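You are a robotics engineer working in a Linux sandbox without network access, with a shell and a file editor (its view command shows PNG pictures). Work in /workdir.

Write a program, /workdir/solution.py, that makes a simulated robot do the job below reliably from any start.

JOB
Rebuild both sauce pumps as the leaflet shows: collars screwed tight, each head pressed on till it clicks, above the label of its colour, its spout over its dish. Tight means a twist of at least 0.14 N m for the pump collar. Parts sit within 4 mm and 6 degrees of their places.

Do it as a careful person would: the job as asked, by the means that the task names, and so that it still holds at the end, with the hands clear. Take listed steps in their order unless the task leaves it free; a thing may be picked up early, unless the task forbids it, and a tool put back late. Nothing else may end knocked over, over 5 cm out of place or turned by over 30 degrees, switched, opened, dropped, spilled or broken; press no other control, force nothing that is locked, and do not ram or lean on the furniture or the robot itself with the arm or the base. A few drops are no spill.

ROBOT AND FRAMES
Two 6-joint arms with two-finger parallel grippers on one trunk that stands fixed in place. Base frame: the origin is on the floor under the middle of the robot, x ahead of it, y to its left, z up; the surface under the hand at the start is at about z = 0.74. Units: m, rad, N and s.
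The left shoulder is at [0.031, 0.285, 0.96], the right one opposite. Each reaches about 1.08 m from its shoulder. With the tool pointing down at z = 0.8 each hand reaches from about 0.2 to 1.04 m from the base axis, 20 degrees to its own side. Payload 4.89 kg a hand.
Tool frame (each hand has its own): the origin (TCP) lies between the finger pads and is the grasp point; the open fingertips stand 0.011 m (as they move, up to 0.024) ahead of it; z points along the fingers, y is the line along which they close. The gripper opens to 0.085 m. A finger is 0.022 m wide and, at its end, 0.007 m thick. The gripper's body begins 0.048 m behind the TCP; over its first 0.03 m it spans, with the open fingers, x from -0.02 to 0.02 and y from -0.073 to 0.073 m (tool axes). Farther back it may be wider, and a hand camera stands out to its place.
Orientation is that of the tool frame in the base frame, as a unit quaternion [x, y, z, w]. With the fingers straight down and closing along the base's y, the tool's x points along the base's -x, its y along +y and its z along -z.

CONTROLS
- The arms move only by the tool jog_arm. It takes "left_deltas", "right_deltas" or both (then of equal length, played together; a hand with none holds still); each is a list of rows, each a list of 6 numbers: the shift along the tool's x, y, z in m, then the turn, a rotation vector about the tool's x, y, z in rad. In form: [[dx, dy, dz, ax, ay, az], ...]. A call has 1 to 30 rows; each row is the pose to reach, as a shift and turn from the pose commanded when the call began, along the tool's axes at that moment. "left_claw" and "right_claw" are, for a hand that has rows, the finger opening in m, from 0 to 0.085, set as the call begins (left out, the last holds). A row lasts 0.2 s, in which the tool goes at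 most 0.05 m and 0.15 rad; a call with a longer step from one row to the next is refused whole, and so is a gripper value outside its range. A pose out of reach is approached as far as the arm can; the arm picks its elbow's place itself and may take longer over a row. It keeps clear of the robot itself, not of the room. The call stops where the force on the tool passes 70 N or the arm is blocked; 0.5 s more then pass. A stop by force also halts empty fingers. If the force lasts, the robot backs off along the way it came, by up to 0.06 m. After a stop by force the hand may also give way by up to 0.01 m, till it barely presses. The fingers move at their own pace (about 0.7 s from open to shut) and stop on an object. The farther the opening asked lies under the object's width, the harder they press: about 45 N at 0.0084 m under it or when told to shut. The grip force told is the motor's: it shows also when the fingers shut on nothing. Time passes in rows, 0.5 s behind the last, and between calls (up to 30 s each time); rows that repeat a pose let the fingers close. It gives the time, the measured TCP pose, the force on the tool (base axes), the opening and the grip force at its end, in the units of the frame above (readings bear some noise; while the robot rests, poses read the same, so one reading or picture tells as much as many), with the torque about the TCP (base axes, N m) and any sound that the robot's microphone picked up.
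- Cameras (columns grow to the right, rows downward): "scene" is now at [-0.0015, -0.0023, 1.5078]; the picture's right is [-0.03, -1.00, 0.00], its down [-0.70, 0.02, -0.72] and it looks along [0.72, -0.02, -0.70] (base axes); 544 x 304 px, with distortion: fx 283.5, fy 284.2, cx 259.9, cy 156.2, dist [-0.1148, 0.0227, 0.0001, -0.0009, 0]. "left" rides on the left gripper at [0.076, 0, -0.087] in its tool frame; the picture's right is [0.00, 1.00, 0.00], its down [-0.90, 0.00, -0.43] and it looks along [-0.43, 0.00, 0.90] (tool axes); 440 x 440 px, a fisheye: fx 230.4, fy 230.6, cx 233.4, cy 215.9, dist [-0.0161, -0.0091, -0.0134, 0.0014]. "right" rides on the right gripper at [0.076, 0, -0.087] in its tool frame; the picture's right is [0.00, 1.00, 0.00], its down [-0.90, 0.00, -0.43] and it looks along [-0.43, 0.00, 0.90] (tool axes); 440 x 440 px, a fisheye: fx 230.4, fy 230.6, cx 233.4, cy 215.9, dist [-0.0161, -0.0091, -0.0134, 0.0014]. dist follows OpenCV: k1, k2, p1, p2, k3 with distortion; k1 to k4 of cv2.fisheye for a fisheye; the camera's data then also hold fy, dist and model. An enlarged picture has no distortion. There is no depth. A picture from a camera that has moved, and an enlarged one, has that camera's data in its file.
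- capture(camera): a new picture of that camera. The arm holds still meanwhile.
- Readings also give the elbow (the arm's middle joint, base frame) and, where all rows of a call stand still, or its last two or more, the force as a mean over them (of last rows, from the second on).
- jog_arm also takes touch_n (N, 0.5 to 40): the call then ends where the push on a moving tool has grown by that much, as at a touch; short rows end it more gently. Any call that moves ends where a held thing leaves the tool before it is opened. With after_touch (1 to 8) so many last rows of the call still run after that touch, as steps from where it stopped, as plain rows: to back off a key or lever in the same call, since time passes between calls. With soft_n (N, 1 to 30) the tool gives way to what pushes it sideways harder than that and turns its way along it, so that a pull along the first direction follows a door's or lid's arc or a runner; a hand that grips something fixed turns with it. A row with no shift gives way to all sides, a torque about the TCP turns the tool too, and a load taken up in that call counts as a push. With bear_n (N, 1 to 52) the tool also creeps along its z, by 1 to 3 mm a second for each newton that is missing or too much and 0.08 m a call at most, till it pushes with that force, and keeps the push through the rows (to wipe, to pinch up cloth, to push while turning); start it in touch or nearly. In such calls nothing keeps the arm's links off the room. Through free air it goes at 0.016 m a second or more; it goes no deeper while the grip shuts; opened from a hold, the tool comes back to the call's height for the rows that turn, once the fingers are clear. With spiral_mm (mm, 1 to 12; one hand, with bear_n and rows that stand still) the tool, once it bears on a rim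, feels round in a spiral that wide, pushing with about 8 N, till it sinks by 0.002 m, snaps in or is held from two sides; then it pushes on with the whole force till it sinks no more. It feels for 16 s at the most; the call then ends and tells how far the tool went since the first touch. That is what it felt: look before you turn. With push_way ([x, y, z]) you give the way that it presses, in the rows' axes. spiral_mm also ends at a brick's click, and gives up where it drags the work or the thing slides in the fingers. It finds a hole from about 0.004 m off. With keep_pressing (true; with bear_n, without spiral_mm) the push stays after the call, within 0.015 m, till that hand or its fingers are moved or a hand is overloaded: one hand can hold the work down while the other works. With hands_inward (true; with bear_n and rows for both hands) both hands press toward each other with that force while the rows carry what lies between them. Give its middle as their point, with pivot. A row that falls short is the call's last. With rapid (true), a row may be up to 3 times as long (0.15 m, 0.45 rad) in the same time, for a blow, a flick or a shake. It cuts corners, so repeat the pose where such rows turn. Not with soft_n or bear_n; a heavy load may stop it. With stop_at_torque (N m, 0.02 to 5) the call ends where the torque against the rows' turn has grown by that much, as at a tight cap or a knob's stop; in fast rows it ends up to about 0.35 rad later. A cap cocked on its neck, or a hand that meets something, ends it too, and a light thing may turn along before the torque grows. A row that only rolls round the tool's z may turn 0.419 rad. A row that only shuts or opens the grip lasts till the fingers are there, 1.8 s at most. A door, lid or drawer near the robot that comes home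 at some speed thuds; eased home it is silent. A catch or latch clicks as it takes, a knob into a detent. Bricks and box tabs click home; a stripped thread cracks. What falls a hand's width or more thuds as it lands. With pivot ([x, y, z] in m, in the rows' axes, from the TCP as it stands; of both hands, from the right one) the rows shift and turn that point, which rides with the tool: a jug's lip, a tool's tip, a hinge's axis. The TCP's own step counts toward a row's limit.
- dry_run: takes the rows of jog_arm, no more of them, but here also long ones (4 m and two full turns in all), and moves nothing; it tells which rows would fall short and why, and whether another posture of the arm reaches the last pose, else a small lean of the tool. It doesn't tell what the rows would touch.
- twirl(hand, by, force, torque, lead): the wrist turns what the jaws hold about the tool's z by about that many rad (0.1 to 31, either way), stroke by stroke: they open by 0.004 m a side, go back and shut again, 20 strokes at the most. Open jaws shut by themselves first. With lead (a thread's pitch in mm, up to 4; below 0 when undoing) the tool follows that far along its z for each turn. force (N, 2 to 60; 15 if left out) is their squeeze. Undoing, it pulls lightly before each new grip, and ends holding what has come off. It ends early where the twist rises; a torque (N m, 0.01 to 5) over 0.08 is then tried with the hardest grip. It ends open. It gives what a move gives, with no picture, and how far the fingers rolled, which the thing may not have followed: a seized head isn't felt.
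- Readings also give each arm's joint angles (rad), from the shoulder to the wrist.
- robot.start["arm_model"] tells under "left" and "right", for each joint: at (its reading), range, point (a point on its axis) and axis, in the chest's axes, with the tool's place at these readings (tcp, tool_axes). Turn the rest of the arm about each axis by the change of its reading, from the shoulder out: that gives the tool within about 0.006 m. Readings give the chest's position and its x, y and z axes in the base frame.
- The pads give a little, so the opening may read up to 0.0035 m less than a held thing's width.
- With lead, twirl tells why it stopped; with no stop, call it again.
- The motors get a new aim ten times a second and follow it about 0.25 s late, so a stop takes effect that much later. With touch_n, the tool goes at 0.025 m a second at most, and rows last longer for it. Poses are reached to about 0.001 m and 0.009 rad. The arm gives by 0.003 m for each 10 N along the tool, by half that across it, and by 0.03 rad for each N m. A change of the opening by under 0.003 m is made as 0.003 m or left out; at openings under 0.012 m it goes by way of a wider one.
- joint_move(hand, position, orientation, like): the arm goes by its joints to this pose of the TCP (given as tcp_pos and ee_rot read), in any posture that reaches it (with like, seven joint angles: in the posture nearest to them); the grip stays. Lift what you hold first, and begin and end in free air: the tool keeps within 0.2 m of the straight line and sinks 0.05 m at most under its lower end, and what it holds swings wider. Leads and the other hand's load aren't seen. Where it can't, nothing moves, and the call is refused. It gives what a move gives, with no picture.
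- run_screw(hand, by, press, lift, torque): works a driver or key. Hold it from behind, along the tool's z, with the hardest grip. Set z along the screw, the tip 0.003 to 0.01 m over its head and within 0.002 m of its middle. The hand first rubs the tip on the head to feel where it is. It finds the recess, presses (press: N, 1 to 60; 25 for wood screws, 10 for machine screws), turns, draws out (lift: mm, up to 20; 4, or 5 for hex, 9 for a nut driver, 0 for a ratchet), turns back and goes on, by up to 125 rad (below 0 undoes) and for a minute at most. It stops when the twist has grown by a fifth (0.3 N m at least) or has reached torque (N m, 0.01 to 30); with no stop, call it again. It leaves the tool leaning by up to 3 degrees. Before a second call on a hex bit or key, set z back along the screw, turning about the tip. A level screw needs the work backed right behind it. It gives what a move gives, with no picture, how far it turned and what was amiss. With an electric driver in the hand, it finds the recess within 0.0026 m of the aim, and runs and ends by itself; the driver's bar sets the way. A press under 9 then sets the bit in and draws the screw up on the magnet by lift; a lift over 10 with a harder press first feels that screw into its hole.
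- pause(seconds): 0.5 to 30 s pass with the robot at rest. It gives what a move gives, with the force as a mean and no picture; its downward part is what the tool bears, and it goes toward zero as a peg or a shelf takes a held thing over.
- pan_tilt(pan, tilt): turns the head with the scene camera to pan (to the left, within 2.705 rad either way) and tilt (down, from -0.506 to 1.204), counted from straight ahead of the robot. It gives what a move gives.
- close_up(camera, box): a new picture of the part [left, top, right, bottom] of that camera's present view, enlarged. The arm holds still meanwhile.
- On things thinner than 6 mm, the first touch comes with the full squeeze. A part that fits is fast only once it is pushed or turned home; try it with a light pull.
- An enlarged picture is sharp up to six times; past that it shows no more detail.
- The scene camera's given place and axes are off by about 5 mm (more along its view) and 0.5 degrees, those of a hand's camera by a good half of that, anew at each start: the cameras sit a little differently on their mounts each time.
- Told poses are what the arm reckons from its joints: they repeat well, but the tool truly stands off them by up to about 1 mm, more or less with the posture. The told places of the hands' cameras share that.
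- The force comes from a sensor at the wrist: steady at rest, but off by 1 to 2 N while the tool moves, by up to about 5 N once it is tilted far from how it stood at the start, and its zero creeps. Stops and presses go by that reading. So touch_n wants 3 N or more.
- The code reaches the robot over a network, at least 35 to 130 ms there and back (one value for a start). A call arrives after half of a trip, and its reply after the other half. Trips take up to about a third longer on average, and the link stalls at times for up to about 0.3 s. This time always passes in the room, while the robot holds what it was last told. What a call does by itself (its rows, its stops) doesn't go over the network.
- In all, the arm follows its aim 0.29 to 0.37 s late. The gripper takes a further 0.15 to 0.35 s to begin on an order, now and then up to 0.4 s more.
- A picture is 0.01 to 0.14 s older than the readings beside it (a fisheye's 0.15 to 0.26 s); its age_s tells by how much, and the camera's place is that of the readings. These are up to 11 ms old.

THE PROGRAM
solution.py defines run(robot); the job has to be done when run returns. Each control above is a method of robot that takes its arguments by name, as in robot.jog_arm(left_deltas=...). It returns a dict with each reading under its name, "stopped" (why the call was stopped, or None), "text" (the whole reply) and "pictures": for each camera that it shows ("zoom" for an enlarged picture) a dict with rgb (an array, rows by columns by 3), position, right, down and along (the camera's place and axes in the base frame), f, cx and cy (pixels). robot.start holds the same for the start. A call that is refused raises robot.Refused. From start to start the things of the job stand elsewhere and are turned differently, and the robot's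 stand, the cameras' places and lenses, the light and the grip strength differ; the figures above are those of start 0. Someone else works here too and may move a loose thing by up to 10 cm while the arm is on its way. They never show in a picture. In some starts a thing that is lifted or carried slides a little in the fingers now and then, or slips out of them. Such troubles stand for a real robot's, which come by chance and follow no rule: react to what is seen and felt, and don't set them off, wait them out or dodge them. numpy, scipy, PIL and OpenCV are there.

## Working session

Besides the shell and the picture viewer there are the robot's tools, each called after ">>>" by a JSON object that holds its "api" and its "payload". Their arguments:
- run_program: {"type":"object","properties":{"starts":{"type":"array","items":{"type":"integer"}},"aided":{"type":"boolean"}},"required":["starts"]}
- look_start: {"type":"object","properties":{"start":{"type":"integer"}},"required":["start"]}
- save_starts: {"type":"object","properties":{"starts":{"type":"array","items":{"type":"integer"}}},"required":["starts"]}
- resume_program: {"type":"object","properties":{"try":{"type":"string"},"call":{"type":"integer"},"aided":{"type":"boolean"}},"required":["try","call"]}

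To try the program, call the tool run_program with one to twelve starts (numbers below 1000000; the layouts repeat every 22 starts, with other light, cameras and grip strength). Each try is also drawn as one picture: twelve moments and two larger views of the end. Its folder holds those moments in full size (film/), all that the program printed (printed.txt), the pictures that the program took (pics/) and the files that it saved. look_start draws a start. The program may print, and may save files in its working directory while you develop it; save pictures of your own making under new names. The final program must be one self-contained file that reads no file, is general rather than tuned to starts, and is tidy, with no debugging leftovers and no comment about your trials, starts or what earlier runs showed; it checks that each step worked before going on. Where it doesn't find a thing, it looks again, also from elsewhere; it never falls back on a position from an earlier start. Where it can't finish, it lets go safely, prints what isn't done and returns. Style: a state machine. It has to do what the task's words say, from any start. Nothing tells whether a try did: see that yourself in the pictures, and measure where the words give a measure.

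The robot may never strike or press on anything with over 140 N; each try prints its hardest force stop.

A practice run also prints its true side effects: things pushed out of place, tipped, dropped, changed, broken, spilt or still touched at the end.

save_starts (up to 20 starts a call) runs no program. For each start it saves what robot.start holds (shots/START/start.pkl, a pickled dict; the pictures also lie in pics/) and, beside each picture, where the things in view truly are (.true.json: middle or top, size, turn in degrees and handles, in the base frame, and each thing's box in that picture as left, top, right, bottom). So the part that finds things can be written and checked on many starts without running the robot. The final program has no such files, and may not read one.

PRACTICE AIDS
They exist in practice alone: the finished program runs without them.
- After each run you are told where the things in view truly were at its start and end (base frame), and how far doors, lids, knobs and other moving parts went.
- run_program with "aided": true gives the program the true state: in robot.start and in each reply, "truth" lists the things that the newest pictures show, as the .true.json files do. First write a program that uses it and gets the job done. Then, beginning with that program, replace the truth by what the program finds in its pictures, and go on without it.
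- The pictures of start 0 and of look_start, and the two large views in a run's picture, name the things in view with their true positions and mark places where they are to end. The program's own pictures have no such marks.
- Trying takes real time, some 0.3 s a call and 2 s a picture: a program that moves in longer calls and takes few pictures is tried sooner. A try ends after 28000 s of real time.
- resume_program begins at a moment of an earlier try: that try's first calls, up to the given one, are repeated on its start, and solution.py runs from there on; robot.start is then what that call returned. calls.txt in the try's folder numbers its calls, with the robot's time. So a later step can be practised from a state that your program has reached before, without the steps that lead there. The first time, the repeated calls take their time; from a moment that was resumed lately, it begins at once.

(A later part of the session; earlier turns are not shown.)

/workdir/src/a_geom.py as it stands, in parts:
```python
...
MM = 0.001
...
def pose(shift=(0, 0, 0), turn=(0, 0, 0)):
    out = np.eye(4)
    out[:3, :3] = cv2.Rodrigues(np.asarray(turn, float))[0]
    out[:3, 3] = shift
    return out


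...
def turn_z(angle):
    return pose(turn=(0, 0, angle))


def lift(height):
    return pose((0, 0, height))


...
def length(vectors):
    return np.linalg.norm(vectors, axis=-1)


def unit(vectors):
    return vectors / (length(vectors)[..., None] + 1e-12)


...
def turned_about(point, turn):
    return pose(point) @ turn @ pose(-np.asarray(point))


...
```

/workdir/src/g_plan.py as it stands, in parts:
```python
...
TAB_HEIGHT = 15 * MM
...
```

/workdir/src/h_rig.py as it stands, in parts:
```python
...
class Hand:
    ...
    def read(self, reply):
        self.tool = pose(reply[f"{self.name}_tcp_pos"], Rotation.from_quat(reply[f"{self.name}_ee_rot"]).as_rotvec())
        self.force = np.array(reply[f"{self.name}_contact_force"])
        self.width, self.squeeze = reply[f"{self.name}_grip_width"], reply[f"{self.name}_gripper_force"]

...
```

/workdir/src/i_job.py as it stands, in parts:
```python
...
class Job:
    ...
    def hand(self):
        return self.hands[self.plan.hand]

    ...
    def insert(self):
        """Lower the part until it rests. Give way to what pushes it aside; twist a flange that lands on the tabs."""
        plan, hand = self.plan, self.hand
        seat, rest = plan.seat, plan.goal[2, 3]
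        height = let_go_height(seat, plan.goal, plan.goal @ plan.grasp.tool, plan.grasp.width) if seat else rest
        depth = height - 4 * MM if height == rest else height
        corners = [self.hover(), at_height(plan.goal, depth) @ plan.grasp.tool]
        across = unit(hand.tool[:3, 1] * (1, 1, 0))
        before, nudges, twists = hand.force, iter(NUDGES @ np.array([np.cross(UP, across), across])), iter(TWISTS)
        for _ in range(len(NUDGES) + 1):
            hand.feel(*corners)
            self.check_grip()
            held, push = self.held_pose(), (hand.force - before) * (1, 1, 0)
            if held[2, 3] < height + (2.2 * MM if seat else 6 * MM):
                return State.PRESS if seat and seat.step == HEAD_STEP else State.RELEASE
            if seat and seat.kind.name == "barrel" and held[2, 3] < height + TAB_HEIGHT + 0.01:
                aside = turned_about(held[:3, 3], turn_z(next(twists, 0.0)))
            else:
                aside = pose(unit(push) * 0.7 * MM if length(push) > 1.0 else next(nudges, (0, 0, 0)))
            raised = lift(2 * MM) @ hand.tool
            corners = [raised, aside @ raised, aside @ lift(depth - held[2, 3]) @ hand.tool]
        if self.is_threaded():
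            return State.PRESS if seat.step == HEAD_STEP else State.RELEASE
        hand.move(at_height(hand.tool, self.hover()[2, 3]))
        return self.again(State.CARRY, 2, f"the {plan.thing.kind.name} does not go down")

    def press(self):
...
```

```bash
cd /workdir && sed -n 1,330p src/g_plan.py
```

```text
# ---------------------------------------------------------------------------------------------
# How the parts are held and where they go
# ---------------------------------------------------------------------------------------------

class Grip(NamedTuple):
    """A place to hold a thing, in millimetres: the point between the pads, the width there, how
    far the fingertips pass that point, and the directions that the hand may face. The pads close
    across the thing's axis, or else on its two ends."""
    point: tuple
    width: float
    bite: float
    spins: tuple = tuple(np.arange(24) * FULL / 24)
    cost: float = 0.0
    on_ends: bool = False


ACROSS_Y, ACROSS_X = (0.0, HALF), (QUARTER, -QUARTER)
FALLEN_ONLY = 1.0
HEAD_GRIPS = [Grip((0, 0, 38), 40, 7), Grip((0, 0, 41.5), 40, 5, cost=0.3), Grip((0, 0, 8), 22, 6, cost=FALLEN_ONLY),
              Grip((0, 0, 23), 46, 7, cost=FALLEN_ONLY, on_ends=True)]
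GRIPS = {
    "stand": [Grip((0, y, 94), 20, 12, ACROSS_X) for y in (10, 36, 62)]
    + [Grip((x, y, 94), 9, 12, ACROSS_Y, 0.3) for x in (-56, -36, 36, 56) for y in (-26.5, 98.5)]
    + [Grip((x, y, 94), 10, 12, ACROSS_X, 0.3) for x in (-107, 107) for y in (15, 45)]
    + [Grip((x, 36, 119), 48, 6.5, ACROSS_Y) for x in (-56, 56)],
    "dish": [Grip((0, 0, 15), 52, 9), Grip((0, 0, 5), 48, 4, cost=FALLEN_ONLY)],
    "lid": [Grip((0, 0, 19.5), 48, 6.5, ACROSS_Y)]
    + [Grip((0, y, 19.5), 40, 6.5, ACROSS_X, 1.5) for y in (-21.5, 21.5)],
    "barrel": [Grip((0, 0, 110), 30, 12), Grip((0, 0, 114), 30, 8, cost=0.15),
               Grip((0, 0, 60), 31, 10, cost=FALLEN_ONLY)],
    "ball": [Grip((0, 0, 8), 16, 5.5)],
    "spring": [Grip((0, 0, 41), 22.5, 9), Grip((0, 0, 25), 50, 6, cost=FALLEN_ONLY, on_ends=True)],
    "piston": [Grip((0, 0, 75), 12, 13), Grip((0, 0, 45), 12, 8, cost=0.6)],
    "collar": [Grip((0, 0, 10.5), 42, 7), Grip((0, 0, 5), 42, 4, cost=FALLEN_ONLY),
               Grip((0, 0, 8.7), 17.4, 8, cost=FALLEN_ONLY, on_ends=True)],
    "red head": HEAD_GRIPS,
    "cream head": HEAD_GRIPS,
}
FINGER_ROOM = 12 * MM
STAND_OFF = 0.05
RIM = 143 * MM
TAB_HEIGHT = 15 * MM
DISH_STEP, LID_STEP, COLLAR_STEP, HEAD_STEP = 2, 3, 8, 9
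IN_BORE = ("ball", "spring")
LIFT = 0.035


class Grasp:
    """A tool pose in a thing's frame: a grip, turned about the thing's axis and pitched about the closing line."""

    def __init__(self, kind, grip, spin, pitch, bite, slide):
        self.kind, self.pitch, self.width = kind, pitch, grip.width * MM
        self.opening = self.width + FINGER_ROOM
        self.pivot = pose(np.multiply(grip.point, MM)) @ turn_z(spin)
        self.tool = (self.pivot @ turn_y(pitch) @ POINTING_DOWN @ turn_z(QUARTER * grip.on_ends)
                     @ pose((slide * MM, 0, bite * MM - fingertips(self.width))))
        self.cost = grip.cost + 1.6 * abs(pitch) + 0.05 * abs(slide) + 0.1 * (grip.bite - bite)

    def fits(self):
        """Whether the fingers meet the thing with their pads alone."""
        skin = local(self.tool, self.kind.shape.skin)
        return (gripper(self.opening).gap(skin, 2 * MM) > 1.5 * MM
                and gripper(self.width + 2 * MM).gap(skin, 2 * MM) > 0.2 * MM)


@functools.lru_cache(maxsize=None)
def grasps(kind, upright):
    """The grasps for a thing that stands, or for one that does not; cheapest first."""
    pitches = ((0.17, 0.35, 0.52, 0.7, 0.87, 1.05) if upright
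               else (0.35, 0.52, 0.7, 0.87, 1.05, 1.3, 1.57, 1.9, 2.2, 2.4, 2.6))
    grips = [grip for grip in GRIPS[kind.name] if grip.cost != FALLEN_ONLY or not upright]
    found = [Grasp(kind, grip, spin, sign * pitch, bite, slide) for grip in grips for spin in grip.spins
             for pitch in ((QUARTER,) if grip.on_ends else pitches) for sign in (1, -1)
             for bite, slide in ((grip.bite, 0), (grip.bite, 5), (grip.bite, -5), (4, 6), (4, -6))]
    found += [Grasp(kind, grip, spin, 0.0, grip.bite, 0) for grip in grips if not grip.on_ends for spin in grip.spins]
    return sorted(found, key=lambda grasp: grasp.cost)


class Seat:
    """Where a part belongs on the stand; heights are given in millimetres over the table.

    The part comes in from above at the entry and rests at the height; one that is screwed or
    pressed on goes down further, to its home. The guide is the seat whose part shows the way
    in. Without one the stand does.
    """

    def __init__(self, step, name, side, y, entry, height, home=None, guide=None):
        self.step, self.kind, self.side, self.guide = step, KINDS[name], side, guide
        self.offset = pose(np.array([56 * side, y, height]) * MM)
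        self.entry, self.height, self.home = (TABLE + level * MM for level in (entry, height, home or height))
        self.part, self.fastened, self.done = None, False, False

    def fastens(self):
        return self.home < self.height

    def __str__(self):
        return f"{self.kind.name} of the {'right' if self.side > 0 else 'left'} pump"


def pump_seats(side):
    """One pump's seats, numbered by the leaflet's steps. The head's colour waits for the label."""
    lid = Seat(LID_STEP, "lid", side, 36, 105, 98)
    barrel = Seat(4, "barrel", side, 36, 124, 21, guide=lid)
    piston = Seat(7, "piston", side, 36, 143, 95, guide=barrel)
    return [Seat(DISH_STEP, "dish", side, -66.5, 105, 12), lid, barrel,
            Seat(5, "ball", side, 36, 143, 27, guide=barrel), Seat(6, "spring", side, 36, 143, 45, guide=barrel),
            piston, Seat(COLLAR_STEP, "collar", side, 36, 184, 138, 130, piston),
            Seat(HEAD_STEP, "cream head", side, 36, 184, 177.5, 170, piston)]


class World:
    """What is known of the table top and the things on it. Fallen kinds may be found any way up."""

    def __init__(self):
        self.things, self.doubted, self.fallen, self.top = [], [], set(), None
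        self.seats = sorted(pump_seats(-1) + pump_seats(1), key=lambda seat: seat.step)

    @property
    def stand(self):
        return next(thing for thing in self.things if thing.kind.name == "stand")

    def waiting(self):
        """The seats of the leaflet's next step that are not done."""
        seats = [seat for seat in self.seats if not seat.done]
        return [seat for seat in seats if seat.step == seats[0].step]

    def seated(self):
        return [seat.part for seat in self.seats if seat.part]

    def loose(self):
        return [thing for thing in self.things
                if thing.kind.name in GRIPS and thing not in [self.stand, *self.seated()]]

    def others(self, *without):
        return [thing for thing in self.things if thing not in without]

    def cloud(self, *without):
        return np.concatenate([thing.skin() for thing in self.others(*without)] + [np.zeros((0, 3))])

    def landings(self, seat):
        """Where a part may rest that falls at a seat: in it, or caught on the lid's tabs or the rod's tip."""
        at = self.stand.pose @ seat.offset
        landings = [at_height(at, height) for height in {seat.height, seat.home}]
        if seat.kind.name == "barrel":
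            landings += [at @ lift(TAB_HEIGHT) @ turn_z(angle) for angle in (0.26, 0.79, 1.31)]
        if seat.step == COLLAR_STEP:
            landings += [at @ turn @ pose((2.9 * MM, 0, 30.3 * MM)) @ turn_y(-1.13) for turn in headings(FULL / 12)]
        if seat.step == HEAD_STEP:
            landings.append(at @ pose((0, -1.7 * MM, 3 * MM)) @ turn_x(0.68))
        return landings

    def hints(self, kind):
        """Poses worth a look for a kind: where it was last, and the free seats that it may have dropped into."""
        seats = [seat for seat in self.waiting() if seat.kind is kind and not seat.part and kind.name not in IN_BORE]
        return ([thing.pose for thing in self.loose() if thing.kind is kind]
                + [at for seat in seats for at in self.landings(seat)])

    def is_open(self, seat, part):
        """Whether no other loose thing lies in a part's way down into a seat."""
        solids = part.shape.solids.moved(self.stand.pose @ seat.offset)
        way = sum((solids.moved(lift(rise)) for rise in np.linspace(0, seat.entry - seat.height, 5)), NOTHING)
        return all(way.gap(other.skin(), MM) >= 0 for other in self.loose() if other is not part)

    def sits_in(self, part, seat):
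        """Whether a part is in a seat, though perhaps not yet home."""
        axis, play = (seat.guide.part.pose, 6 * MM) if seat.guide else (self.stand.pose @ seat.offset, 4 * MM)
        return (length((part.pose - axis)[:2, 3]) < play and lean(part.pose) < (0.2 if seat.fastens() else 0.09)
                and part.pose[2, 3] < (seat.entry + 2 * MM if seat.fastens() else seat.height + 4.5 * MM))

    def doubt(self, *things):
        """Note things that were not as the search had them; if that happens again, they may lie any way up."""
        for thing in things:
            if any(other.kind is thing.kind for other in self.doubted):
                self.fallen.add(thing.kind)
            self.doubted.append(copy.copy(thing))

    def trust(self, thing):
        """A credit for turning up as it was seen before, a debit for where it was sought in vain."""
        seen, doubted = (sum(other.kind is thing.kind and length(other.centre() - thing.centre()) < 0.008
                             and abs(lean(other.pose) - lean(thing.pose)) < 0.5 for other in others)
                         for others in (self.things, self.doubted))
        return -0.08 * doubted if doubted else 0.04 * seen

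    def move_stand(self, at):
        change = at @ inverse(self.stand.pose)
        for thing in [self.stand, *self.seated()]:
            thing.pose = rigid(change @ thing.pose)


# ---------------------------------------------------------------------------------------------
# Planning
# ---------------------------------------------------------------------------------------------

class Plan(NamedTuple):
    """Take a thing from where it is to a goal pose: in a seat, or else on the table."""
    cost: float
    thing: Thing
    hand: str
    grasp: Grasp
    goal: np.ndarray
    seat: Seat = None


class Stroke(NamedTuple):
    """Push a thing along the table with the shut fingers, from one tool pose to another."""
    hand: str
    start: np.ndarray
    end: np.ndarray


class Picker(NamedTuple):
    """The grasps on offer, cheapest first, and what each costs for a hand."""
    grasps: list
    cost: object


def backed(tool, distance=STAND_OFF):
    return tool @ lift(-distance)


def at_height(at, height):
    return lift(height - at[2, 3]) @ at


def distance(start, goal):
    """How far apart two poses are, with a turn counted by the arc at a finger's length."""
    return length(goal[:3, 3] - start[:3, 3]) + 0.1 * length(rotation_vector(inverse(start) @ goal))


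def headings(period):
    return [turn_z(angle) for angle in np.arange(0, FULL - 0.01, period or FULL / 24)]


def hangs_over(other, part):
    return any(part.solids().moved(lift(height)).grown(-MM).gap(other.skin(), MM) < 0 for height in (0.01, 0.025, 0.04))


def let_go_height(seat, goal, tool, width):
    """The seat's height, unless the fingers have to stop above the barrel's rim."""
    if seat.guide is None or seat.guide.kind.name != "barrel":
        return seat.height
    return max(seat.height, TABLE + RIM + 2 * MM + goal[2, 3] - gripper(width).moved(tool).bottom())


class Planner:
    """Chooses grasps, places and routes that the arms can reach and that keep clear of things."""

    def __init__(self, world, arms):
        self.world, self.arms = world, arms
        self.failures = Counter()

    def gap(self, hand, tool, body, cloud, limit):
        return (body.moved(tool) + self.arms[hand].links(tool)).gap(cloud, limit)

    def crowding(self, hand, tools, opening, cloud):
        """A cost for passing near things; infinite for touching them."""
        gap = 8 * MM
        for tool in tools:
            gap = min(gap, self.gap(hand, tool, gripper(opening) + CAMERA_BODY, cloud, gap))
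            if gap < 1.4 * MM:
                return math.inf
        return 1.5 * (1 - gap / (8 * MM)) ** 2

    def stop_cost(self, hand, grasp, tool, floor, rise, cloud, flattest=0.4):
        """The cost of standing at a tool pose and of leaving it, both straight up and backwards."""
        if tool[2, 2] > -flattest:
            return math.inf
        cost = max(self.arms[hand].strain(at) for at in (tool, backed(tool), lift(rise) @ tool))
        headroom = (gripper(grasp.width) + CAMERA_BODY).moved(tool).bottom() - floor
        if cost == math.inf or headroom < MM or not grasp.fits:
            return math.inf
        cost += 0.5 * max(0.0, 0.8 + tool[2, 2]) + max(0.0, 2 - headroom / MM)
        tools = [tool, backed(tool, STAND_OFF / 2), backed(tool), lift(rise / 2) @ tool, lift(rise) @ tool]
        return cost + self.crowding(hand, tools, grasp.opening, cloud)

    def picker(self, thing):
        """The ways to take hold of a thing where it is."""
        floor = thing.solids().bottom()
        cloud = self.world.cloud(thing)
        cloud = cloud[cloud[:, 2] > floor + 2 * MM]
        around = solids_of(self.world.others(thing), thing.centre(), 0.15)

        @functools.lru_cache(maxsize=None)
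        def cost(hand, grasp):
            tool = thing.pose @ grasp.tool
            total = self.stop_cost(hand, grasp, tool, floor, LIFT, cloud)
            if total < math.inf:
                total += 2 * around.hide((backed(tool) @ CAMERA)[:3, 3], thing.skin()[::25] + 3 * MM * UP).mean()
            return grasp.cost + total + 0.5 * self.failures[hand, grasp]
        return Picker(grasps(thing.kind, is_upright(thing.pose)), cost)

    def carry(self, thing, picker, goals, seat=None, steepest=math.pi, bound=math.inf):
        """The cheapest way to take a thing to one of the goal poses."""
        riders = self.world.seated() if thing is self.world.stand else []
        cloud, known, best = self.world.cloud(thing, *riders), {}, None
        for grasp in picker.grasps:
            if grasp.cost + 0.2 >= bound:
                break
            for hand in HANDS if abs(grasp.pitch) <= steepest else ():
                for goal in goals if picker.cost(hand, grasp) + 0.1 < bound else ():
                    tool = goal @ grasp.tool
                    key = hand, (np.round(tool, 4) + 0.0).tobytes()
                    if key not in known:
                        drop = let_go_height(seat, goal, tool, grasp.width) - goal[2, 3] if seat else 0.0
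                        rise = seat.entry + 0.012 - goal[2, 3] - drop if seat else LIFT
                        known[key] = self.stop_cost(hand, grasp, lift(drop) @ tool, TABLE, rise, cloud)
                    if picker.cost(hand, grasp) + known[key] < bound:
                        bound = picker.cost(hand, grasp) + known[key]
                        best = Plan(bound, thing, hand, grasp, goal, seat)
        return best

    def to_seat(self, part, picker, seat, bound=math.inf):
        """Take a part straight to a seat. One that gets fastened has to stand first, so that it is held true."""
        if not self.world.is_open(seat, part) or seat.fastens() and lean(part.pose) > 0.25:
            return None
        goals = [self.world.stand.pose @ seat.offset @ turn for turn in headings(part.kind.period)]
        under_spout = seat.step == DISH_STEP and any("head" in other.kind.name for other in self.world.seated())
        steepest = 0.9 if under_spout else 0.4 if seat.step in (DISH_STEP, COLLAR_STEP) else 0.55
        return self.carry(part, picker, goals, seat, steepest, bound)

    def spots(self, part, keep_clear, border=0.08):
        """Free places on the table, the roomiest, nearest and most central first, and clear of its edge if possible."""
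        grid = np.array([(x, y) for x in np.arange(0.56, 0.95, 0.015) for y in np.arange(-0.62, 0.62, 0.015)])
        room = cKDTree(np.concatenate([self.world.cloud(part), *keep_clear])[:, :2]).query(grid)[0]
        inside = np.array([inset(self.world.top, point) for point in grid])
        cost = (np.maximum(0.075 - room, 0) * 25 + np.maximum(border - inside, 0) * 15 + np.abs(grid[:, 1]) * 1.5
                + np.maximum(grid[:, 0] - 0.72, 0) * 4 + length(grid - part.centre()[:2]))
        chosen = []
        for index in np.argsort(cost):
```

```bash
cd /workdir && sed -n 330,600p src/g_plan.py; cat dev/lib.py dev/pl.py dev/detall.sh; ls dev runs | tail -70
```

```text
        for index in np.argsort(cost):
            is_free = room[index] > 0.036 and inside[index] > 0.035
            if is_free and all(length(grid[index] - spot) > 0.06 for spot in chosen):
                chosen.append(grid[index])
        return chosen

    def to_table(self, part, picker, keep_clear=(), seats=(), may_lie=True):
        """Stand a part on the table, from where it can go to one of the seats; else lay it where it can be stood up."""
        cloud = np.concatenate([self.world.cloud(part), *keep_clear])
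        if is_upside_down(part.pose):
            return self.turn_over(part, picker, cloud, self.spots(part, keep_clear, 0.13)[:8])
        standing = headings(ROUND)
        lying = pose((*-part.centre()[:2], -part.solids().bottom())) @ part.pose
        lying = [turn_z(math.pi + angle - math.atan2(lying[1, 2], lying[0, 2])) @ lying
                 for angle in (0, 0.5, -0.5, 1, -1)]
        spots = [spot for spot in self.spots(part, keep_clear, 0.08 if is_upright(part.pose) else 0.12)
                 if length(spot - part.pose[:2, 3]) > 0.04 or not is_upright(part.pose)][:14 if may_lie else 4]
        for rests in [standing] + [lying] * (may_lie and not is_upright(part.pose)):
            for spot in spots:
                goals = [goal for goal in (pose((*spot, TABLE)) @ rest for rest in rests)
                         if part.shape.solids.moved(goal).gap(cloud, 0.012) >= 0.012
                         and inset(self.world.top, place(goal, part.kind.centre)) > 0.03]
                plan = self.carry(part, picker, goals)
                if plan and (not seats or self.leads_on(plan, seats)):
                    return plan
        return None

    def turn_over(self, part, picker, cloud, spots):
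        """Lay a part that is upside down on its side, or else bring it so far round that it tips on to its foot."""
        picks = sorted(((picker.cost(hand, grasp), hand, grasp) for grasp in picker.grasps for hand in HANDS),
                       key=lambda pick: pick[0])
        tilt, best = next((lean(rest) for rest, _ in part.kind.rests if 1 < lean(rest) < 2), 0.95), None
        for spot in spots:
            for (cost, hand, grasp), turn in itertools.product(picks[:150], headings(ROUND)[::2]):
                goal = pose((*spot, 0)) @ turn @ turn_y(-math.copysign(tilt, grasp.pitch)) @ inverse(grasp.pivot)
                foot = part.shape.solids.moved(goal).bottom()
                body = (gripper(grasp.opening) + CAMERA_BODY).moved(goal @ grasp.tool)
                fall = max(0.0, foot + 8 * MM - body.bottom())
                goal, cost = lift(TABLE + fall - foot) @ goal, cost + 50 * fall
                if cost < (best.cost if best else math.inf) and part.shape.solids.moved(goal).gap(cloud, 0.02) >= 0.02:
                    cost += self.stop_cost(hand, grasp, goal @ grasp.tool, TABLE, LIFT, cloud, flattest=0.05)
                    if cost < (best.cost if best else math.inf):
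                        best = Plan(cost, part, hand, grasp, goal)
            if best:
                return best
        return None

    def leads_on(self, plan, seats):
        """Whether a part could go on towards one of the seats from a plan's goal."""
        part, before = plan.thing, plan.thing.pose
        part.pose = plan.goal
        picker = self.picker(part)
        onward = (any(self.to_seat(part, picker, seat, 3.0) for seat in seats)
                  or not is_upright(part.pose) and self.to_table(part, picker, seats=seats, may_lie=False))
        part.pose = before
        return bool(onward)

    def covers(self, part):
        """The loose things that hang over a part. Of two that seem to hang over each other, the higher one does."""
        return [other for other in self.world.loose() if other is not part and hangs_over(other, part)
                and (other.centre()[2] > part.centre()[2] or not hangs_over(part, other))]

    def clear_away(self, parts, keep_clear):
        for part in parts:
            plan = None if self.covers(part) else self.to_table(part, self.picker(part), keep_clear)
            if plan:
                return plan
        covering = [other for part in parts for other in self.covers(part) if other not in parts]
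        return self.clear_away(covering + parts, keep_clear) if covering else None

    def next_move(self, seats):
        """The best move towards filling one of the seats: direct, by way of the table, or clearing the way.

        A part that is caught high on the stand comes first.
        """
        parts = [part for part in self.world.loose() if any(seat.kind is part.kind for seat in seats)]
        parts = [part for part in parts if part.solids().bottom() > TABLE + 0.03] or parts
        for part in parts:
            if part.kind.name == "spring" and part.pose[:3, 2] @ unit(part.centre() * (1, 1, 0)) > 0.3:
                part.pose = part.pose @ turned_about(part.kind.centre, turn_y(HALF))
        pickers = {part: self.picker(part) for part in parts if not self.covers(part)}
        best = None
        for (part, picker), seat in itertools.product(pickers.items(), seats):
            if seat.kind is part.kind:
                best = self.to_seat(part, picker, seat, best.cost if best else 4.0) or best
        for part, picker in pickers.items():
            best = best or self.to_table(part, picker, seats=[seat for seat in seats if seat.kind is part.kind])
        for part in parts:
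            near = [other for other in self.world.loose() if other is not part
                    and part.solids().gap(other.skin(), 0.1) < 0.1]
            near.sort(key=lambda other: (other not in self.covers(part), part.solids().gap(other.skin(), 0.1)))
            around = [part.skin() + (dx, dy, 0) for dx in (-0.04, 0.04) for dy in (-0.04, 0.04)]
            best = best or self.clear_away(near, around)
        return best

    def stroke(self, part, shift, cloud):
        """The steepest way for the tips of shut fingers to push a part along by a shift."""
        body, solids, skin, way = gripper(0.0) + CAMERA_BODY, part.solids(), part.skin(), unit(shift)
        height = solids.bottom() + 3 * MM
        behind = (*part.centre()[:2], height + 5 * MM) - np.outer(np.arange(0, 0.1, 0.002), way)
        contact = behind[np.flatnonzero(solids.distance(behind) < 6 * MM).max(initial=0)]
        turns = headings(FULL / 12)
        for tilt, bearing, roll in itertools.product((0.0, 0.3, 0.55, 0.8, 1.0), turns, turns):
            start = pose(contact - (0.016 + 0.03 * tilt) * way) @ bearing @ turn_y(tilt) @ roll @ POINTING_DOWN
            rise = height - body.moved(backed(start, fingertips(0.0))).bottom()
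            if start[2, 3] + rise > height + 12 * MM:
                continue
            start = lift(rise) @ backed(start, fingertips(0.0))
            descent = [backed(start, back) for back in (STAND_OFF, STAND_OFF / 2, 0.0)]
            sweep = [pose(shift * share) @ start for share in np.linspace(0.2, 1, 5)]
            for hand in HANDS:
                if (self.is_clear(hand, descent + sweep + [backed(sweep[-1])], body, cloud, 2 * MM)
                        and self.is_clear(hand, descent, body, skin, 3 * MM)):
                    return Stroke(hand, start, sweep[-1])
        return None

    def shove(self, part):
        """A push that brings a part which cannot be gripped further into the open."""
        solids, centre, cloud = part.solids(), part.centre(), self.world.cloud(part)
        cloud = cloud[cloud[:, 2] > solids.bottom() + 3 * MM]
        tall = cKDTree(cloud[cloud[:, 2] > TABLE + 0.06, :2])
        room = solids.gap(cloud, 4 * MM) - 3 * MM

        def cost(point):
            return (10 * max(0.0, 0.1 - tall.query(point[:2])[0]) + 4 * max(0.0, point[0] - 0.8)
                    + 15 * max(0.0, 0.09 - inset(self.world.top, point)))

        shifts = [turn[:3, 0] * span for turn in headings(ROUND) for span in (0.05, 0.09, 0.13)]
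        for shift in sorted(shifts, key=lambda shift: cost(centre + shift) + 2 * length(shift)):
            if (solids.bottom() < TABLE + 0.02 and cost(centre + shift) < cost(centre) + 0.1
                    and all(solids.gap(cloud - shift * share, 4 * MM) > room for share in np.linspace(0.15, 1, 7))):
                stroke = self.stroke(part, shift, cloud)
                if stroke:
                    return stroke
        return None

    def fastening(self, seat):
        """The easiest grasp on a part that sits in its seat; a collar is taken from straight above."""
        picker = self.picker(seat.part)
        plans = [Plan(picker.cost(hand, grasp), seat.part, hand, grasp, seat.part.pose, seat)
                 for grasp in picker.grasps if abs(grasp.pitch) <= 0.55 * (seat.step == HEAD_STEP) for hand in HANDS]
        return min((plan for plan in plans if plan.cost < math.inf), key=lambda plan: plan.cost, default=None)

    def viewpoint(self, hand, eye, target):
        """The easiest tool pose that brings a hand's camera to the eye and the target into its view."""
        cloud, best = self.world.cloud(), None
        facing = pose(eye) @ between(-UP, target - eye) @ POINTING_DOWN
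        for spin, ahead in itertools.product(np.arange(24) * FULL / 24, (0.0, 0.2, 0.4)):
            tool = facing @ turn_z(spin) @ turn_x(-ahead) @ inverse(hand.mount)
            turn = length(rotation_vector(inverse(hand.tool) @ tool))
            cost = hand.arm.strain(tool) + 2 * (1 + tool[2, 2]) + 0.1 * turn
            if cost < (best[0] if best else math.inf) and self.is_clear(hand.name, [tool], hand.body(), cloud, 0.012):
                best = cost, tool

    def works_at(self, stand, elbow=0.36):
        """Whether some hand can point straight down at each dish and pump of a stand."""
        stops = [(side * 56 * MM, y * MM, z * MM) for side in (1, -1) for y, z in ((-66.5, 145), (36, 232))]
        return all(any(arm.strain(pose(point) @ POINTING_DOWN, elbow) < math.inf for arm in self.arms.values())
                   for point in place(stand, stops))

    def stand_move(self, away_from=None):
        """The shortest slide that brings the stand within reach, and away from a part that lies too close to it.

        Parts in its way are moved first. Once the lids cover its walls, it is pulled by the tabs of one.
        """
        world, stand, loose = self.world, self.world.stand, self.world.loose()
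        block = box((-112, 112), (-103, 103), (0, 105)).moved(stand.pose)
        fixed = world.cloud(stand, *loose, *world.seated())
        shifts = [np.array([x, y, 0.0]) for x in np.arange(-0.24, 0.06, 0.01) for y in np.arange(-0.2, 0.201, 0.01)]
        if away_from:
            skin = away_from.skin()
            room = block.gap(skin, 0.2) + 0.06
            shifts = [shift for shift in shifts if block.gap(skin - shift, room) >= room]
        shifts = [shift for shift in shifts
                  if inset(world.top, stand.pose[:3, 3] + shift) > 0.105
                  and self.works_at(pose(shift) @ stand.pose, 0.41)]
        options = []
        for shift in sorted(shifts, key=length)[:160:2]:
            swept = sum((block.moved(pose(shift * share)) for share in (0.2, 0.4, 0.6, 0.8, 1)), NOTHING)
            if swept.gap(fixed, 0.01) >= block.gap(fixed, 0.01):
                blockers = [part for part in loose if swept.gap(part.skin(), 0.012) < block.gap(part.skin(), 0.012)]
                options.append((length(shift) + 0.03 * len(blockers), shift, swept, blockers))
        picker, covered = self.picker(stand), any(part.kind.name == "lid" for part in world.seated())
        for _, shift, swept, blockers in sorted(options, key=lambda option: option[0])[:12]:
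            def pull_cost(hand, grasp):
                off_centre = place(stand.pose, grasp.pivot[:3, 3] - (0, 0.02, 0)) - stand.pose[:3, 3]
                lever = np.cross(off_centre, unit(shift))[2]
                return picker.cost(hand, grasp) + 15 * abs(lever) if (grasp.width > 0.04) == covered else math.inf
            plan = (self.clear_away(blockers, [swept.grown(0.02).skin(0.015)]) if blockers
                    else self.carry(stand, Picker(picker.grasps, pull_cost), [pose(shift) @ stand.pose], steepest=0.9))
            if plan:
                return plan
        return None

    def is_clear(self, hand, path, body, cloud, margin):
        return (all(self.arms[hand].strain(tool, 0.2) < math.inf for tool in path)
                and all(self.gap(hand, tool, body, cloud, margin) >= margin
                        and body.moved(tool).bottom() > TABLE + margin
                        for tool in path))

    def slack(self, hand, tool, body, cloud):
        """The margin that can be asked for on the way to or from a tight place."""
        return min(4 * MM, self.gap(hand, tool, body, cloud, 5 * MM) - MM, body.moved(tool).bottom() - TABLE - MM)

    def is_passable(self, hand, start, corners, goal, body, cloud, margin):
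        """Whether the way through the corners keeps the margin, and its first and last leg what they can of it."""
        line = self.arms[hand].line
        across = corners[:1] + [tool for leg in zip(corners, corners[1:]) for tool in line(*leg, 0.03)]
        ends = (start, line(start, corners[0], 0.015)), (goal, line(corners[-1], goal, 0.015)[:-1])
        return (self.is_clear(hand, across, body, cloud, margin)
                and all(self.is_clear(hand, leg, body, cloud, self.slack(hand, end, body, cloud)) for end, leg in ends))

    def route(self, hand, start, goal, body, cloud):
        """Corners of a way to the goal: straight if that is free, else up, across and down."""
        arm = self.arms[hand]
        slack = min(self.slack(hand, end, body, cloud) for end in (start, goal))
        margin = min(0.018, slack + 0.08 * max(0.0, distance(start, goal) - 0.03))
        if self.is_clear(hand, arm.line(start, goal, 0.02), body, cloud, margin):
            return [goal]
        vias = itertools.product(np.arange(0, 0.3, 0.03), (0, 0.04, 0.09, 0.16))
        for rise, pull in sorted(vias, key=lambda via: via[0] + 2 * via[1]):
            corners = []
            for end in (start, goal):
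                inward = unit((arm.base - end[:3, 3]) * (1, 1, 0))
                corner = at_height(end, max(start[2, 3], goal[2, 3]) + rise)
                corners.append(pose(inward * pull) @ corner if arm.solve(corner)[2] < 0.8 else corner)
            if self.is_passable(hand, start, corners, goal, body, cloud, 0.018):
                return corners + [goal]
        return None

    def lift_off(self, hand, tool, body, cloud):
        """Where to lift a load to: out of what it sits in, and inward if it is near the table's edge."""
        point, top = tool[:3, 3], self.world.top
        inward = unit(np.array([inset(top, point + step) - inset(top, point - step) for step in 0.05 * np.eye(3)]))
        slanted = pose(LIFT * UP + inward * np.clip(0.1 - inset(top, point), 0, 0.045)) @ tool
        if self.is_clear(hand, self.arms[hand].line(tool, slanted, 0.012), body, cloud, 4 * MM):
            return slanted
        lifted = [lift(height) @ tool for height in np.arange(LIFT, 0.15, 0.02)]
        return next((at for at in lifted if self.is_clear(hand, [at], body, cloud, 2 * MM)), lifted[0])

    def low_route(self, hand, start, goal, body, cloud):
        """A way for a load that keeps it low and away from the table's edge, so that a slip does little harm."""
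        straight = [start] + self.arms[hand].line(start, goal, 0.028)
        aside = np.cross(UP, unit((goal - start)[:3, 3] * (1, 1, 0)))
        best, least = None, math.inf
        for detour in (0.0, 0.05, -0.05, 0.1, -0.1, 0.16, -0.16):
            way = [pose(aside * detour * math.sin(angle)) @ tool
                   for tool, angle in zip(straight, np.linspace(0, math.pi, len(straight)))]
            way = [lift(TABLE + LIFT - body.moved(tool).bottom()) @ tool for tool in way]
            rises = [next((rise for rise in np.linspace(0, 0.54, 14) ** 2
                           if self.is_clear(hand, [lift(rise) @ tool], body, cloud, 0.022)), 1.0) for tool in way]
            rises = grey_closing(maximum_filter1d(rises, 3), 5)
            way = [lift(rise) @ tool for rise, tool in zip(rises, way)]
            points = np.array([tool[:3, 3] for tool in way])
            exposure = 1 + 4 * np.clip(1 - np.array([inset(self.world.top, point) for point in points]) / 0.15, 0, 2)
            risk = ((LIFT + rises) * exposure)[1:] @ (length(np.diff(points, axis=0)) + 0.005)
            if risk < least and self.is_passable(hand, start, way, goal, body, cloud, 8 * MM):
                best, least = way + [goal], risk
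        return best
import glob,sys,time,pickle
sys.path.insert(0,'/workdir/dev'); sys.path.insert(0,'/workdir')
from v import *
for _f in sorted(glob.glob('/workdir/src/*.py')): exec(compile(open(_f).read().replace('self.edges = np.concatenate(edges)','self.edges = np.concatenate(edges); self.groups = np.repeat(np.arange(len(edges)),[len(e) for e in edges])'),_f,'exec'))
np.set_printoptions(precision=2,suppress=True,linewidth=170)
def told(z):
    R=np.column_stack([z['right'],z['down'],z['along']]); U,_,Vt=np.linalg.svd(R); T=np.eye(4); T[:3,:3]=U@Vt; T[:3,3]=z['position']; return T
def draw(view,items,scale=1,around=None):
    im=np.clip(np.exp(view.image)-12,0,255).astype(np.uint8)
    im=cv2.resize(im,None,fx=scale,fy=scale,interpolation=cv2.INTER_CUBIC)
    for shape,at,col in items:
        p,t,n=view.outline(shape,at,around or NOTHING)
        for u in view.project(p): cv2.circle(im,tuple(int(round(x*16)) for x in (u+0.5)*scale-0.5),int(16*0.9),col,-1,cv2.LINE_AA,4)
    return im
_CAL=pickle.load(open('/workdir/dev/calibf.pkl','rb'))
def E_of(i,h): p=_CAL[i,h]; return pose(p[:3]*MM,p[3:6]*1e-3)
def mount_of(V,h):
    M=np.array([inverse(z['tool'])@told(z) for z in V if z['hand']==h]); T=np.eye(4); T[:3,3]=M[:,:3,3].mean(0); T[:3,:3]=Rotation.from_matrix(M[:,:3,:3]).mean().as_matrix(); return T
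def cview(i,z): return View(z,told(z)@E_of(i,z['hand']))
def ortho(view,at,xr,yr,res,grid=5,gain=1):
    xs=np.arange(xr[0],xr[1],res); ys=np.arange(yr[1],yr[0],-res); X,Y=np.meshgrid(xs,ys)
    P=place(at,np.stack([X,Y,0*X],-1)*MM)
    im=np.clip((np.exp(view.sample(view.image,P))-12)*gain,0,255).astype(np.uint8); ov=im.copy()
    for k in range(int(np.ceil(xr[0]/grid)),int(xr[1]/grid)+1): c=int(round((k*grid-xr[0])/res)); cv2.line(ov,(c,0),(c,len(ys)),(255,255,0),1)
    for k in range(int(np.ceil(yr[0]/grid)),int(yr[1]/grid)+1): c=int(round((yr[1]-k*grid)/res)); cv2.line(ov,(0,c),(len(xs),c),(255,255,0),1)
    im=cv2.addWeighted(im,0.8,ov,0.2,0)
    for k in range(int(np.ceil(xr[0]/grid)),int(xr[1]/grid)+1):
        if k%2==0: cv2.putText(im,str(k*grid),(int((k*grid-xr[0])/res)-8,10),0,0.35,(255,0,0),1)
    for k in range(int(np.ceil(yr[0]/grid)),int(yr[1]/grid)+1):
        if k%2==0: cv2.putText(im,str(k*grid),(0,int((yr[1]-k*grid)/res)+3),0,0.35,(255,0,0),1)
    return im
import lay
def truth_of(i,V=None):
    out={}
    for t in lay.things(i)+[t for z in (V or views(i)) for t in z['truth']]:
        k=next((k for k in out if k[0]==t['name'] and length(np.subtract(k[1],t['centre']))<0.01),(t['name'],tuple(t['centre']))); out[k]=t
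    return list(out.values())

SH={'drip dish':(DISH,(0,0,8.5)),'pump lid':(LID,(0,0,13)),'pump barrel':(BARREL,(0,0,61)),'valve ball':(BALL,(0,0,8)),'pump spring':(SPRING,(0,0,25)),'pump piston':(PISTON,(0,0,44.5)),'pump collar':(COLLAR,(0,0,8.5)),'red pump head':(RED_HEAD,(0,-42,23)),'cream pump head':(CREAM_HEAD,(0,-42,23)),'twin pump stand':(STAND,(0,0,52.5))}
def true_pose(t):
    """only for upright things"""
    T=pose((*t['centre'][:2],t['foot_top_z'][0]))@turn_z(math.radians(t['yaw'])); c=SH[t['name']][1]
    return T@pose((-c[0]*MM,-c[1]*MM,0))
"""pl.py RUN survey#: rebuild the world of a survey"""
from sf import *
from mock import arms_of,PARK,carried
def world_at(D,n):
    W=World(); W.things=[Thing(KINDS[k],T,s) for k,T,s in D['worlds'][n][0]]; W.top=D['worlds'][n][1]; W.seats[-1].kind=KINDS['red head']
    for s in W.seats:
        c=[t for t in W.loose() if t.kind is s.kind and length((t.pose-at_height(W.stand.pose@s.offset,s.home))[:3,3])<.006]
        if c: s.part,s.done=c[0],True
    return W
if __name__=='__main__':
    D=load(sys.argv[1]); W=world_at(D,int(sys.argv[2])); P=Planner(W,arms_of())
    op=[s for s in W.seats if not s.done]; op=[s for s in op if s.step==op[0].step]
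    for t in W.loose():
        if any(s.kind is t.kind for s in op):
            pk=P.picker(t); ok=[(pk.cost(h,g),h,g) for g in pk.grasps for h in HANDS if pk.cost(h,g)<math.inf]
            print(t.kind.name,(t.centre()*1000).round(),t.pose[:3,2],len(ok),sorted({(h[0],round(math.degrees(g.pitch))) for c,h,g in ok}))
    t0=time.time(); p=P.next_move(op); print(p and (p.thing.kind.name,p.hand,math.degrees(p.grasp.pitch),p.seat and str(p.seat),p.goal[:3,3],lean(p.goal),p.cost),time.time()-t0)
(OMP_NUM_THREADS=1 python det.py 0 1 2 3 4 5 6 7 8 9 & OMP_NUM_THREADS=1 python det.py 10 11 12 13 14 15 16 17 18 19; wait) | tail -c 300; echo; python detsum.py
022_start58
022_start59
022_start60
022_start61
022_start62
022_start63
022_start66
022_start67
023_start68
023_start69
023_start70
023_start71
023_start72
023_start73
023_start74
023_start75
024_start76
024_start77
024_start78
024_start79
024_start80
024_start81
024_start82
024_start83
025_start84
025_start85
025_start88
025_start89
025_start90
025_start91
026_start20
026_start21
026_start92
026_start93
026_start94
026_start95
026_start96
026_start97
027_start100
027_start101
027_start102
027_start103
027_start104
027_start105
027_start98
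027_start99
028_start21
028_start42
028_start43
028_start65
028_start95
028_start97
029_start21
030_start109
030_start131
030_start24
030_start31
030_start33
030_start64
030_start86
030_start87
031_start109
031_start131
031_start24
031_start87
032_start87
033_start12
033_start131
033_start3
033_start87
```

```bash
cd /workdir && python3 - <<'P'
p='src/i_job.py'; s=open(p).read()
old=s[s.index('            if seat and seat.kind.name == "barrel" and held[2, 3] < height + TAB_HEIGHT + 0.01:'):s.index('            corners = [raised, aside @ raised')]
new='''            raised = lift(2 * MM) @ hand.tool
            if seat and seat.kind.name == "barrel" and held[2, 3] < height + TAB_HEIGHT + 0.01:
                raised = lift(max(0.0, height + TAB_HEIGHT - held[2, 3])) @ raised
                aside = turned_about(held[:3, 3], turn_z(next(twists, 0.0)))
            else:
                aside = pose(unit(push) * 0.7 * MM if length(push) > 1.0 else next(nudges, (0, 0, 0)))
'''
s=s.replace(old,new); open(p,'w').write(s)
P
grep -n "GRIP HIGH" -A45 runs/033_start87/log.txt | cut -c1-210 | head -130
```

```text
605:  GRIP HIGH 18.4
606-      #325 596s jog_a l n9 {'touch_n': 6.0} [626.3 -98.0 844.9] F [0.4 -0.2 -0.4] T [0.04 0.04 -0.01] w24.0/0  
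607-      #326 598s jog_a l n1 {'left_claw': 0.002} [626.3 -98.0 845.0] F [0.4 -0.2 -0.3] T [0.06 0.03 0.00] w12.0/31  
608-      #327 599s jog_a l n4  [671.6 -98.1 879.3] F [0.2 -0.7 -0.5] T [0.08 0.03 -0.02] w12.0/30  
609-CARRY 599s (real 625) 
610-      #328 608s jog_a l n25  [894.0 188.2 991.4] F [0.3 -0.1 -0.7] T [0.02 0.03 -0.01] w11.6/31  
611-    fit320 barrel [329] m0.46 n85 d [-0.3 -0.2 -0.1] [-0.0 0.0 -0.0] at [893.4 218.5 20.9] err[-0.6 -0.4 -0.1] yaw -8.4/-8.0 tilt 0.0/0
612-    fit321 piston [330] m0.14 n102 d [-0.7 -0.1 -0.3] [-0.0 -0.1 0.0] at [894.4 187.9 165.1] err[-0.6 -0.0 21.6] yaw 20.1/-90.0 tilt 0.0/0
613-    fit322 piston [330] m0.11 n102 d [-0.3 0.0 1.2] [-0.0 -2.9 -0.0] at [897.5 187.4 163.7] err[0.3 -0.1 20.2] yaw 20.1/-90.0 tilt 2.8/0
614-    fit323 piston [330] m0.14 n97 d [3.2 0.0 -0.9] [-0.0 -8.9 -0.0] at [901.3 186.8 166.6] err[-0.5 0.1 22.6] yaw 20.4/-90.0 tilt 8.9/0
615-AIM 608s (real 637) 
616-      #331 610s jog_a l n3  [893.7 218.4 981.6] F [0.2 -1.1 -0.4] T [0.01 -0.02 -0.02] w12.0/31  
617-    fit324 piston [332] m0.08 n103 d [0.6 -0.1 0.6] [-0.0 -0.0 0.0] at [893.2 219.1 154.4] err[-7.6 7.8 19.9] yaw 19.5/-91.0 tilt 0.5/12
618-    fit325 piston [332] m0.09 n103 d [1.2 -0.1 1.6] [-0.1 0.9 0.0] at [891.6 219.4 153.4] err[-8.6 8.0 18.9] yaw 19.5/-91.0 tilt 1.2/12
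619-    fit326 piston [332] m0.14 n80 d [4.6 0.0 -4.9] [0.1 19.8 -0.1] at [866.0 224.0 164.2] err[-20.0 10.0 27.0] yaw 21.3/-91.0 tilt 20.1/12
620-    fit327 barrel [329, 332] m0.30 n146 d [0.0 0.0 -0.1] [-0.0 0.0 0.1] at [893.4 218.6 20.9] err[1.4 3.6 -5.1] yaw -8.2/-10.0 tilt 0.0/14
621-INSERT 610s (real 641) 
622-      #333 612s jog_a l n10 {'touch_n': 6.0} [893.3 218.3 969.6] F [-0.2 -0.7 0.8] T [-0.03 -0.05 -0.02] w12.0/31 stopped in row 5 (left hand): the force on the tool changed  
623-      #334 614s jog_a l n11 {'touch_n': 6.0} [891.6 218.3 969.4] F [-0.4 -0.6 0.5] T [-0.01 0.01 -0.02] w12.0/30 stopped in row 6 (left hand): the force on the tool changed  
624-      #335 616s jog_a l n11 {'touch_n': 6.0} [894.8 218.0 969.6] F [0.1 -0.4 0.1] T [-0.06 -0.04 -0.02] w12.0/31 stopped in row 6 (left hand): the force on the tool changed  
625-      #336 618s jog_a l n11 {'touch_n': 6.0} [889.8 219.0 968.5] F [0.2 -0.4 0.7] T [-0.04 0.07 -0.03] w12.0/31 stopped in row 6 (left hand): the force on the tool changed  
626-      #337 620s jog_a l n11 {'touch_n': 6.0} [895.4 218.4 969.5] F [-0.1 -0.4 0.7] T [0.02 0.03 -0.02] w12.0/31 stopped in row 6 (left hand): the force on the tool changed  
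627-      #338 622s jog_a l n11 {'touch_n': 6.0} [893.3 220.1 969.2] F [0.2 0.0 0.4] T [-0.01 0.06 -0.02] w12.0/31 stopped in row 6 (left hand): the force on the tool changed  
628-      #339 624s jog_a l n11 {'touch_n': 6.0} [893.7 221.0 969.0] F [-0.4 -0.4 0.3] T [0.03 -0.07 -0.01] w12.0/30 stopped in row 6 (left hand): the force on the tool changed  
629-      #340 625s jog_a l n3  [893.4 220.8 981.1] F [0.0 -0.2 -0.7] T [0.03 -0.01 -0.03] w12.0/31  
630-CARRY 625s (real 681) 
631-      #341 627s jog_a l n3  [893.1 188.6 991.4] F [0.2 -0.2 -0.7] T [0.04 0.03 -0.03] w12.0/31  
632-    fit328 barrel [342] m0.44 n87 d [-1.4 1.1 -0.0] [-0.0 0.0 -1.2] at [892.2 219.8 21.0] err[-0.8 -1.1 -0.0] yaw -9.5/-10.0 tilt 0.0/0
633-    fit329 piston [343] m0.05 n102 d [-0.1 -0.1 -0.1] [-0.1 0.0 -0.0] at [892.9 188.0 165.1] err[-13.0 8.1 18.6] yaw 20.0/-91.0 tilt 0.2/20
634-    fit330 piston [343] m0.06 n103 d [1.3 -0.1 1.8] [-0.1 -0.2 -0.0] at [891.7 188.2 163.2] err[-14.3 8.3 16.7] yaw 20.0/-91.0 tilt 0.1/20
635-    fit331 piston [343] m0.15 n73 d [4.9 0.0 0.6] [-0.2 18.5 0.1] at [866.3 193.1 168.1] err[-25.8 10.5 19.2] yaw 21.2/-91.0 tilt 18.6/20
636-AIM 627s (real 683) 
637-      #344 628s jog_a l n3  [892.3 220.5 981.5] F [-0.1 -0.7 -0.7] T [0.11 -0.02 -0.02] w12.0/30  
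638-    fit332 piston [345] m0.06 n103 d [0.4 -0.0 0.3] [-0.1 -0.0 0.0] at [892.5 220.9 155.1] err[-12.8 8.8 17.6] yaw 20.0/-91.0 tilt 0.3/21
639-    fit333 piston [345] m0.07 n102 d [-0.6 -0.0 1.7] [-0.0 -3.5 -0.0] at [897.5 219.9 153.8] err[-10.4 8.4 16.2] yaw 20.0/-91.0 tilt 3.8/21
640-    fit334 piston [345] m0.28 n106 d [4.9 -0.1 -0.6] [-0.0 5.8 0.0] at [881.0 222.7 156.2] err[-19.8 9.9 18.5] yaw 20.1/-91.0 tilt 5.5/21
641-    fit335 barrel [342, 345] m0.34 n110 d [-0.0 -0.0 0.0] [-0.0 0.0 -0.4] at [892.1 219.8 21.0] err[-0.8 -1.1 0.0] yaw -9.9/-10.0 tilt 0.0/0
642-AIM 628s (real 685) 
643-      #346 630s jog_a l n3  [895.4 219.0 981.2] F [-0.3 -0.6 -0.6] T [0.08 -0.05 -0.01] w12.0/31  
644-    fit336 piston [347] m0.05 n104 d [-0.2 -0.1 -0.0] [0.0 -0.0 -0.0] at [892.2 219.6 155.0] err[-21.7 9.4 16.5] yaw 20.0/-92.0 tilt 0.3/25
645-    fit337 piston [347] m0.06 n102 d [1.5 0.2 2.1] [0.0 -0.8 0.0] at [903.7 218.0 153.0] err[-15.3 8.7 14.2] yaw 20.2/-92.0 tilt 6.4/25
646-    fit338 piston [347] m0.10 n105 d [-0.1 0.1 4.0] [0.1 -0.8 0.0] at [905.2 217.6 151.3] err[-13.6 8.3 12.6] yaw 20.1/-92.0 tilt 6.3/25
647-    fit339 barrel [342, 347] m0.32 n151 d [0.1 0.0 -0.1] [-0.0 0.0 -0.1] at [892.2 219.9 20.9] err[-0.8 -1.1 -0.1] yaw -9.9/-10.0 tilt 0.0/0
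648-INSERT 630s (real 687) 
649-      #348 633s jog_a l n10 {'touch_n': 6.0} [896.1 219.3 951.5] F [0.1 -0.6 0.8] T [0.10 0.01 0.00] w12.0/30 stopped in row 7 (left hand): the force on the tool changed  
650-      #349 635s jog_a l n9 {'touch_n': 6.0} [894.5 218.8 950.6] F [0.1 -0.5 -0.1] T [0.08 0.00 0.00] w12.0/31 stopped in row 6 (left hand): the force on the tool changed  
```

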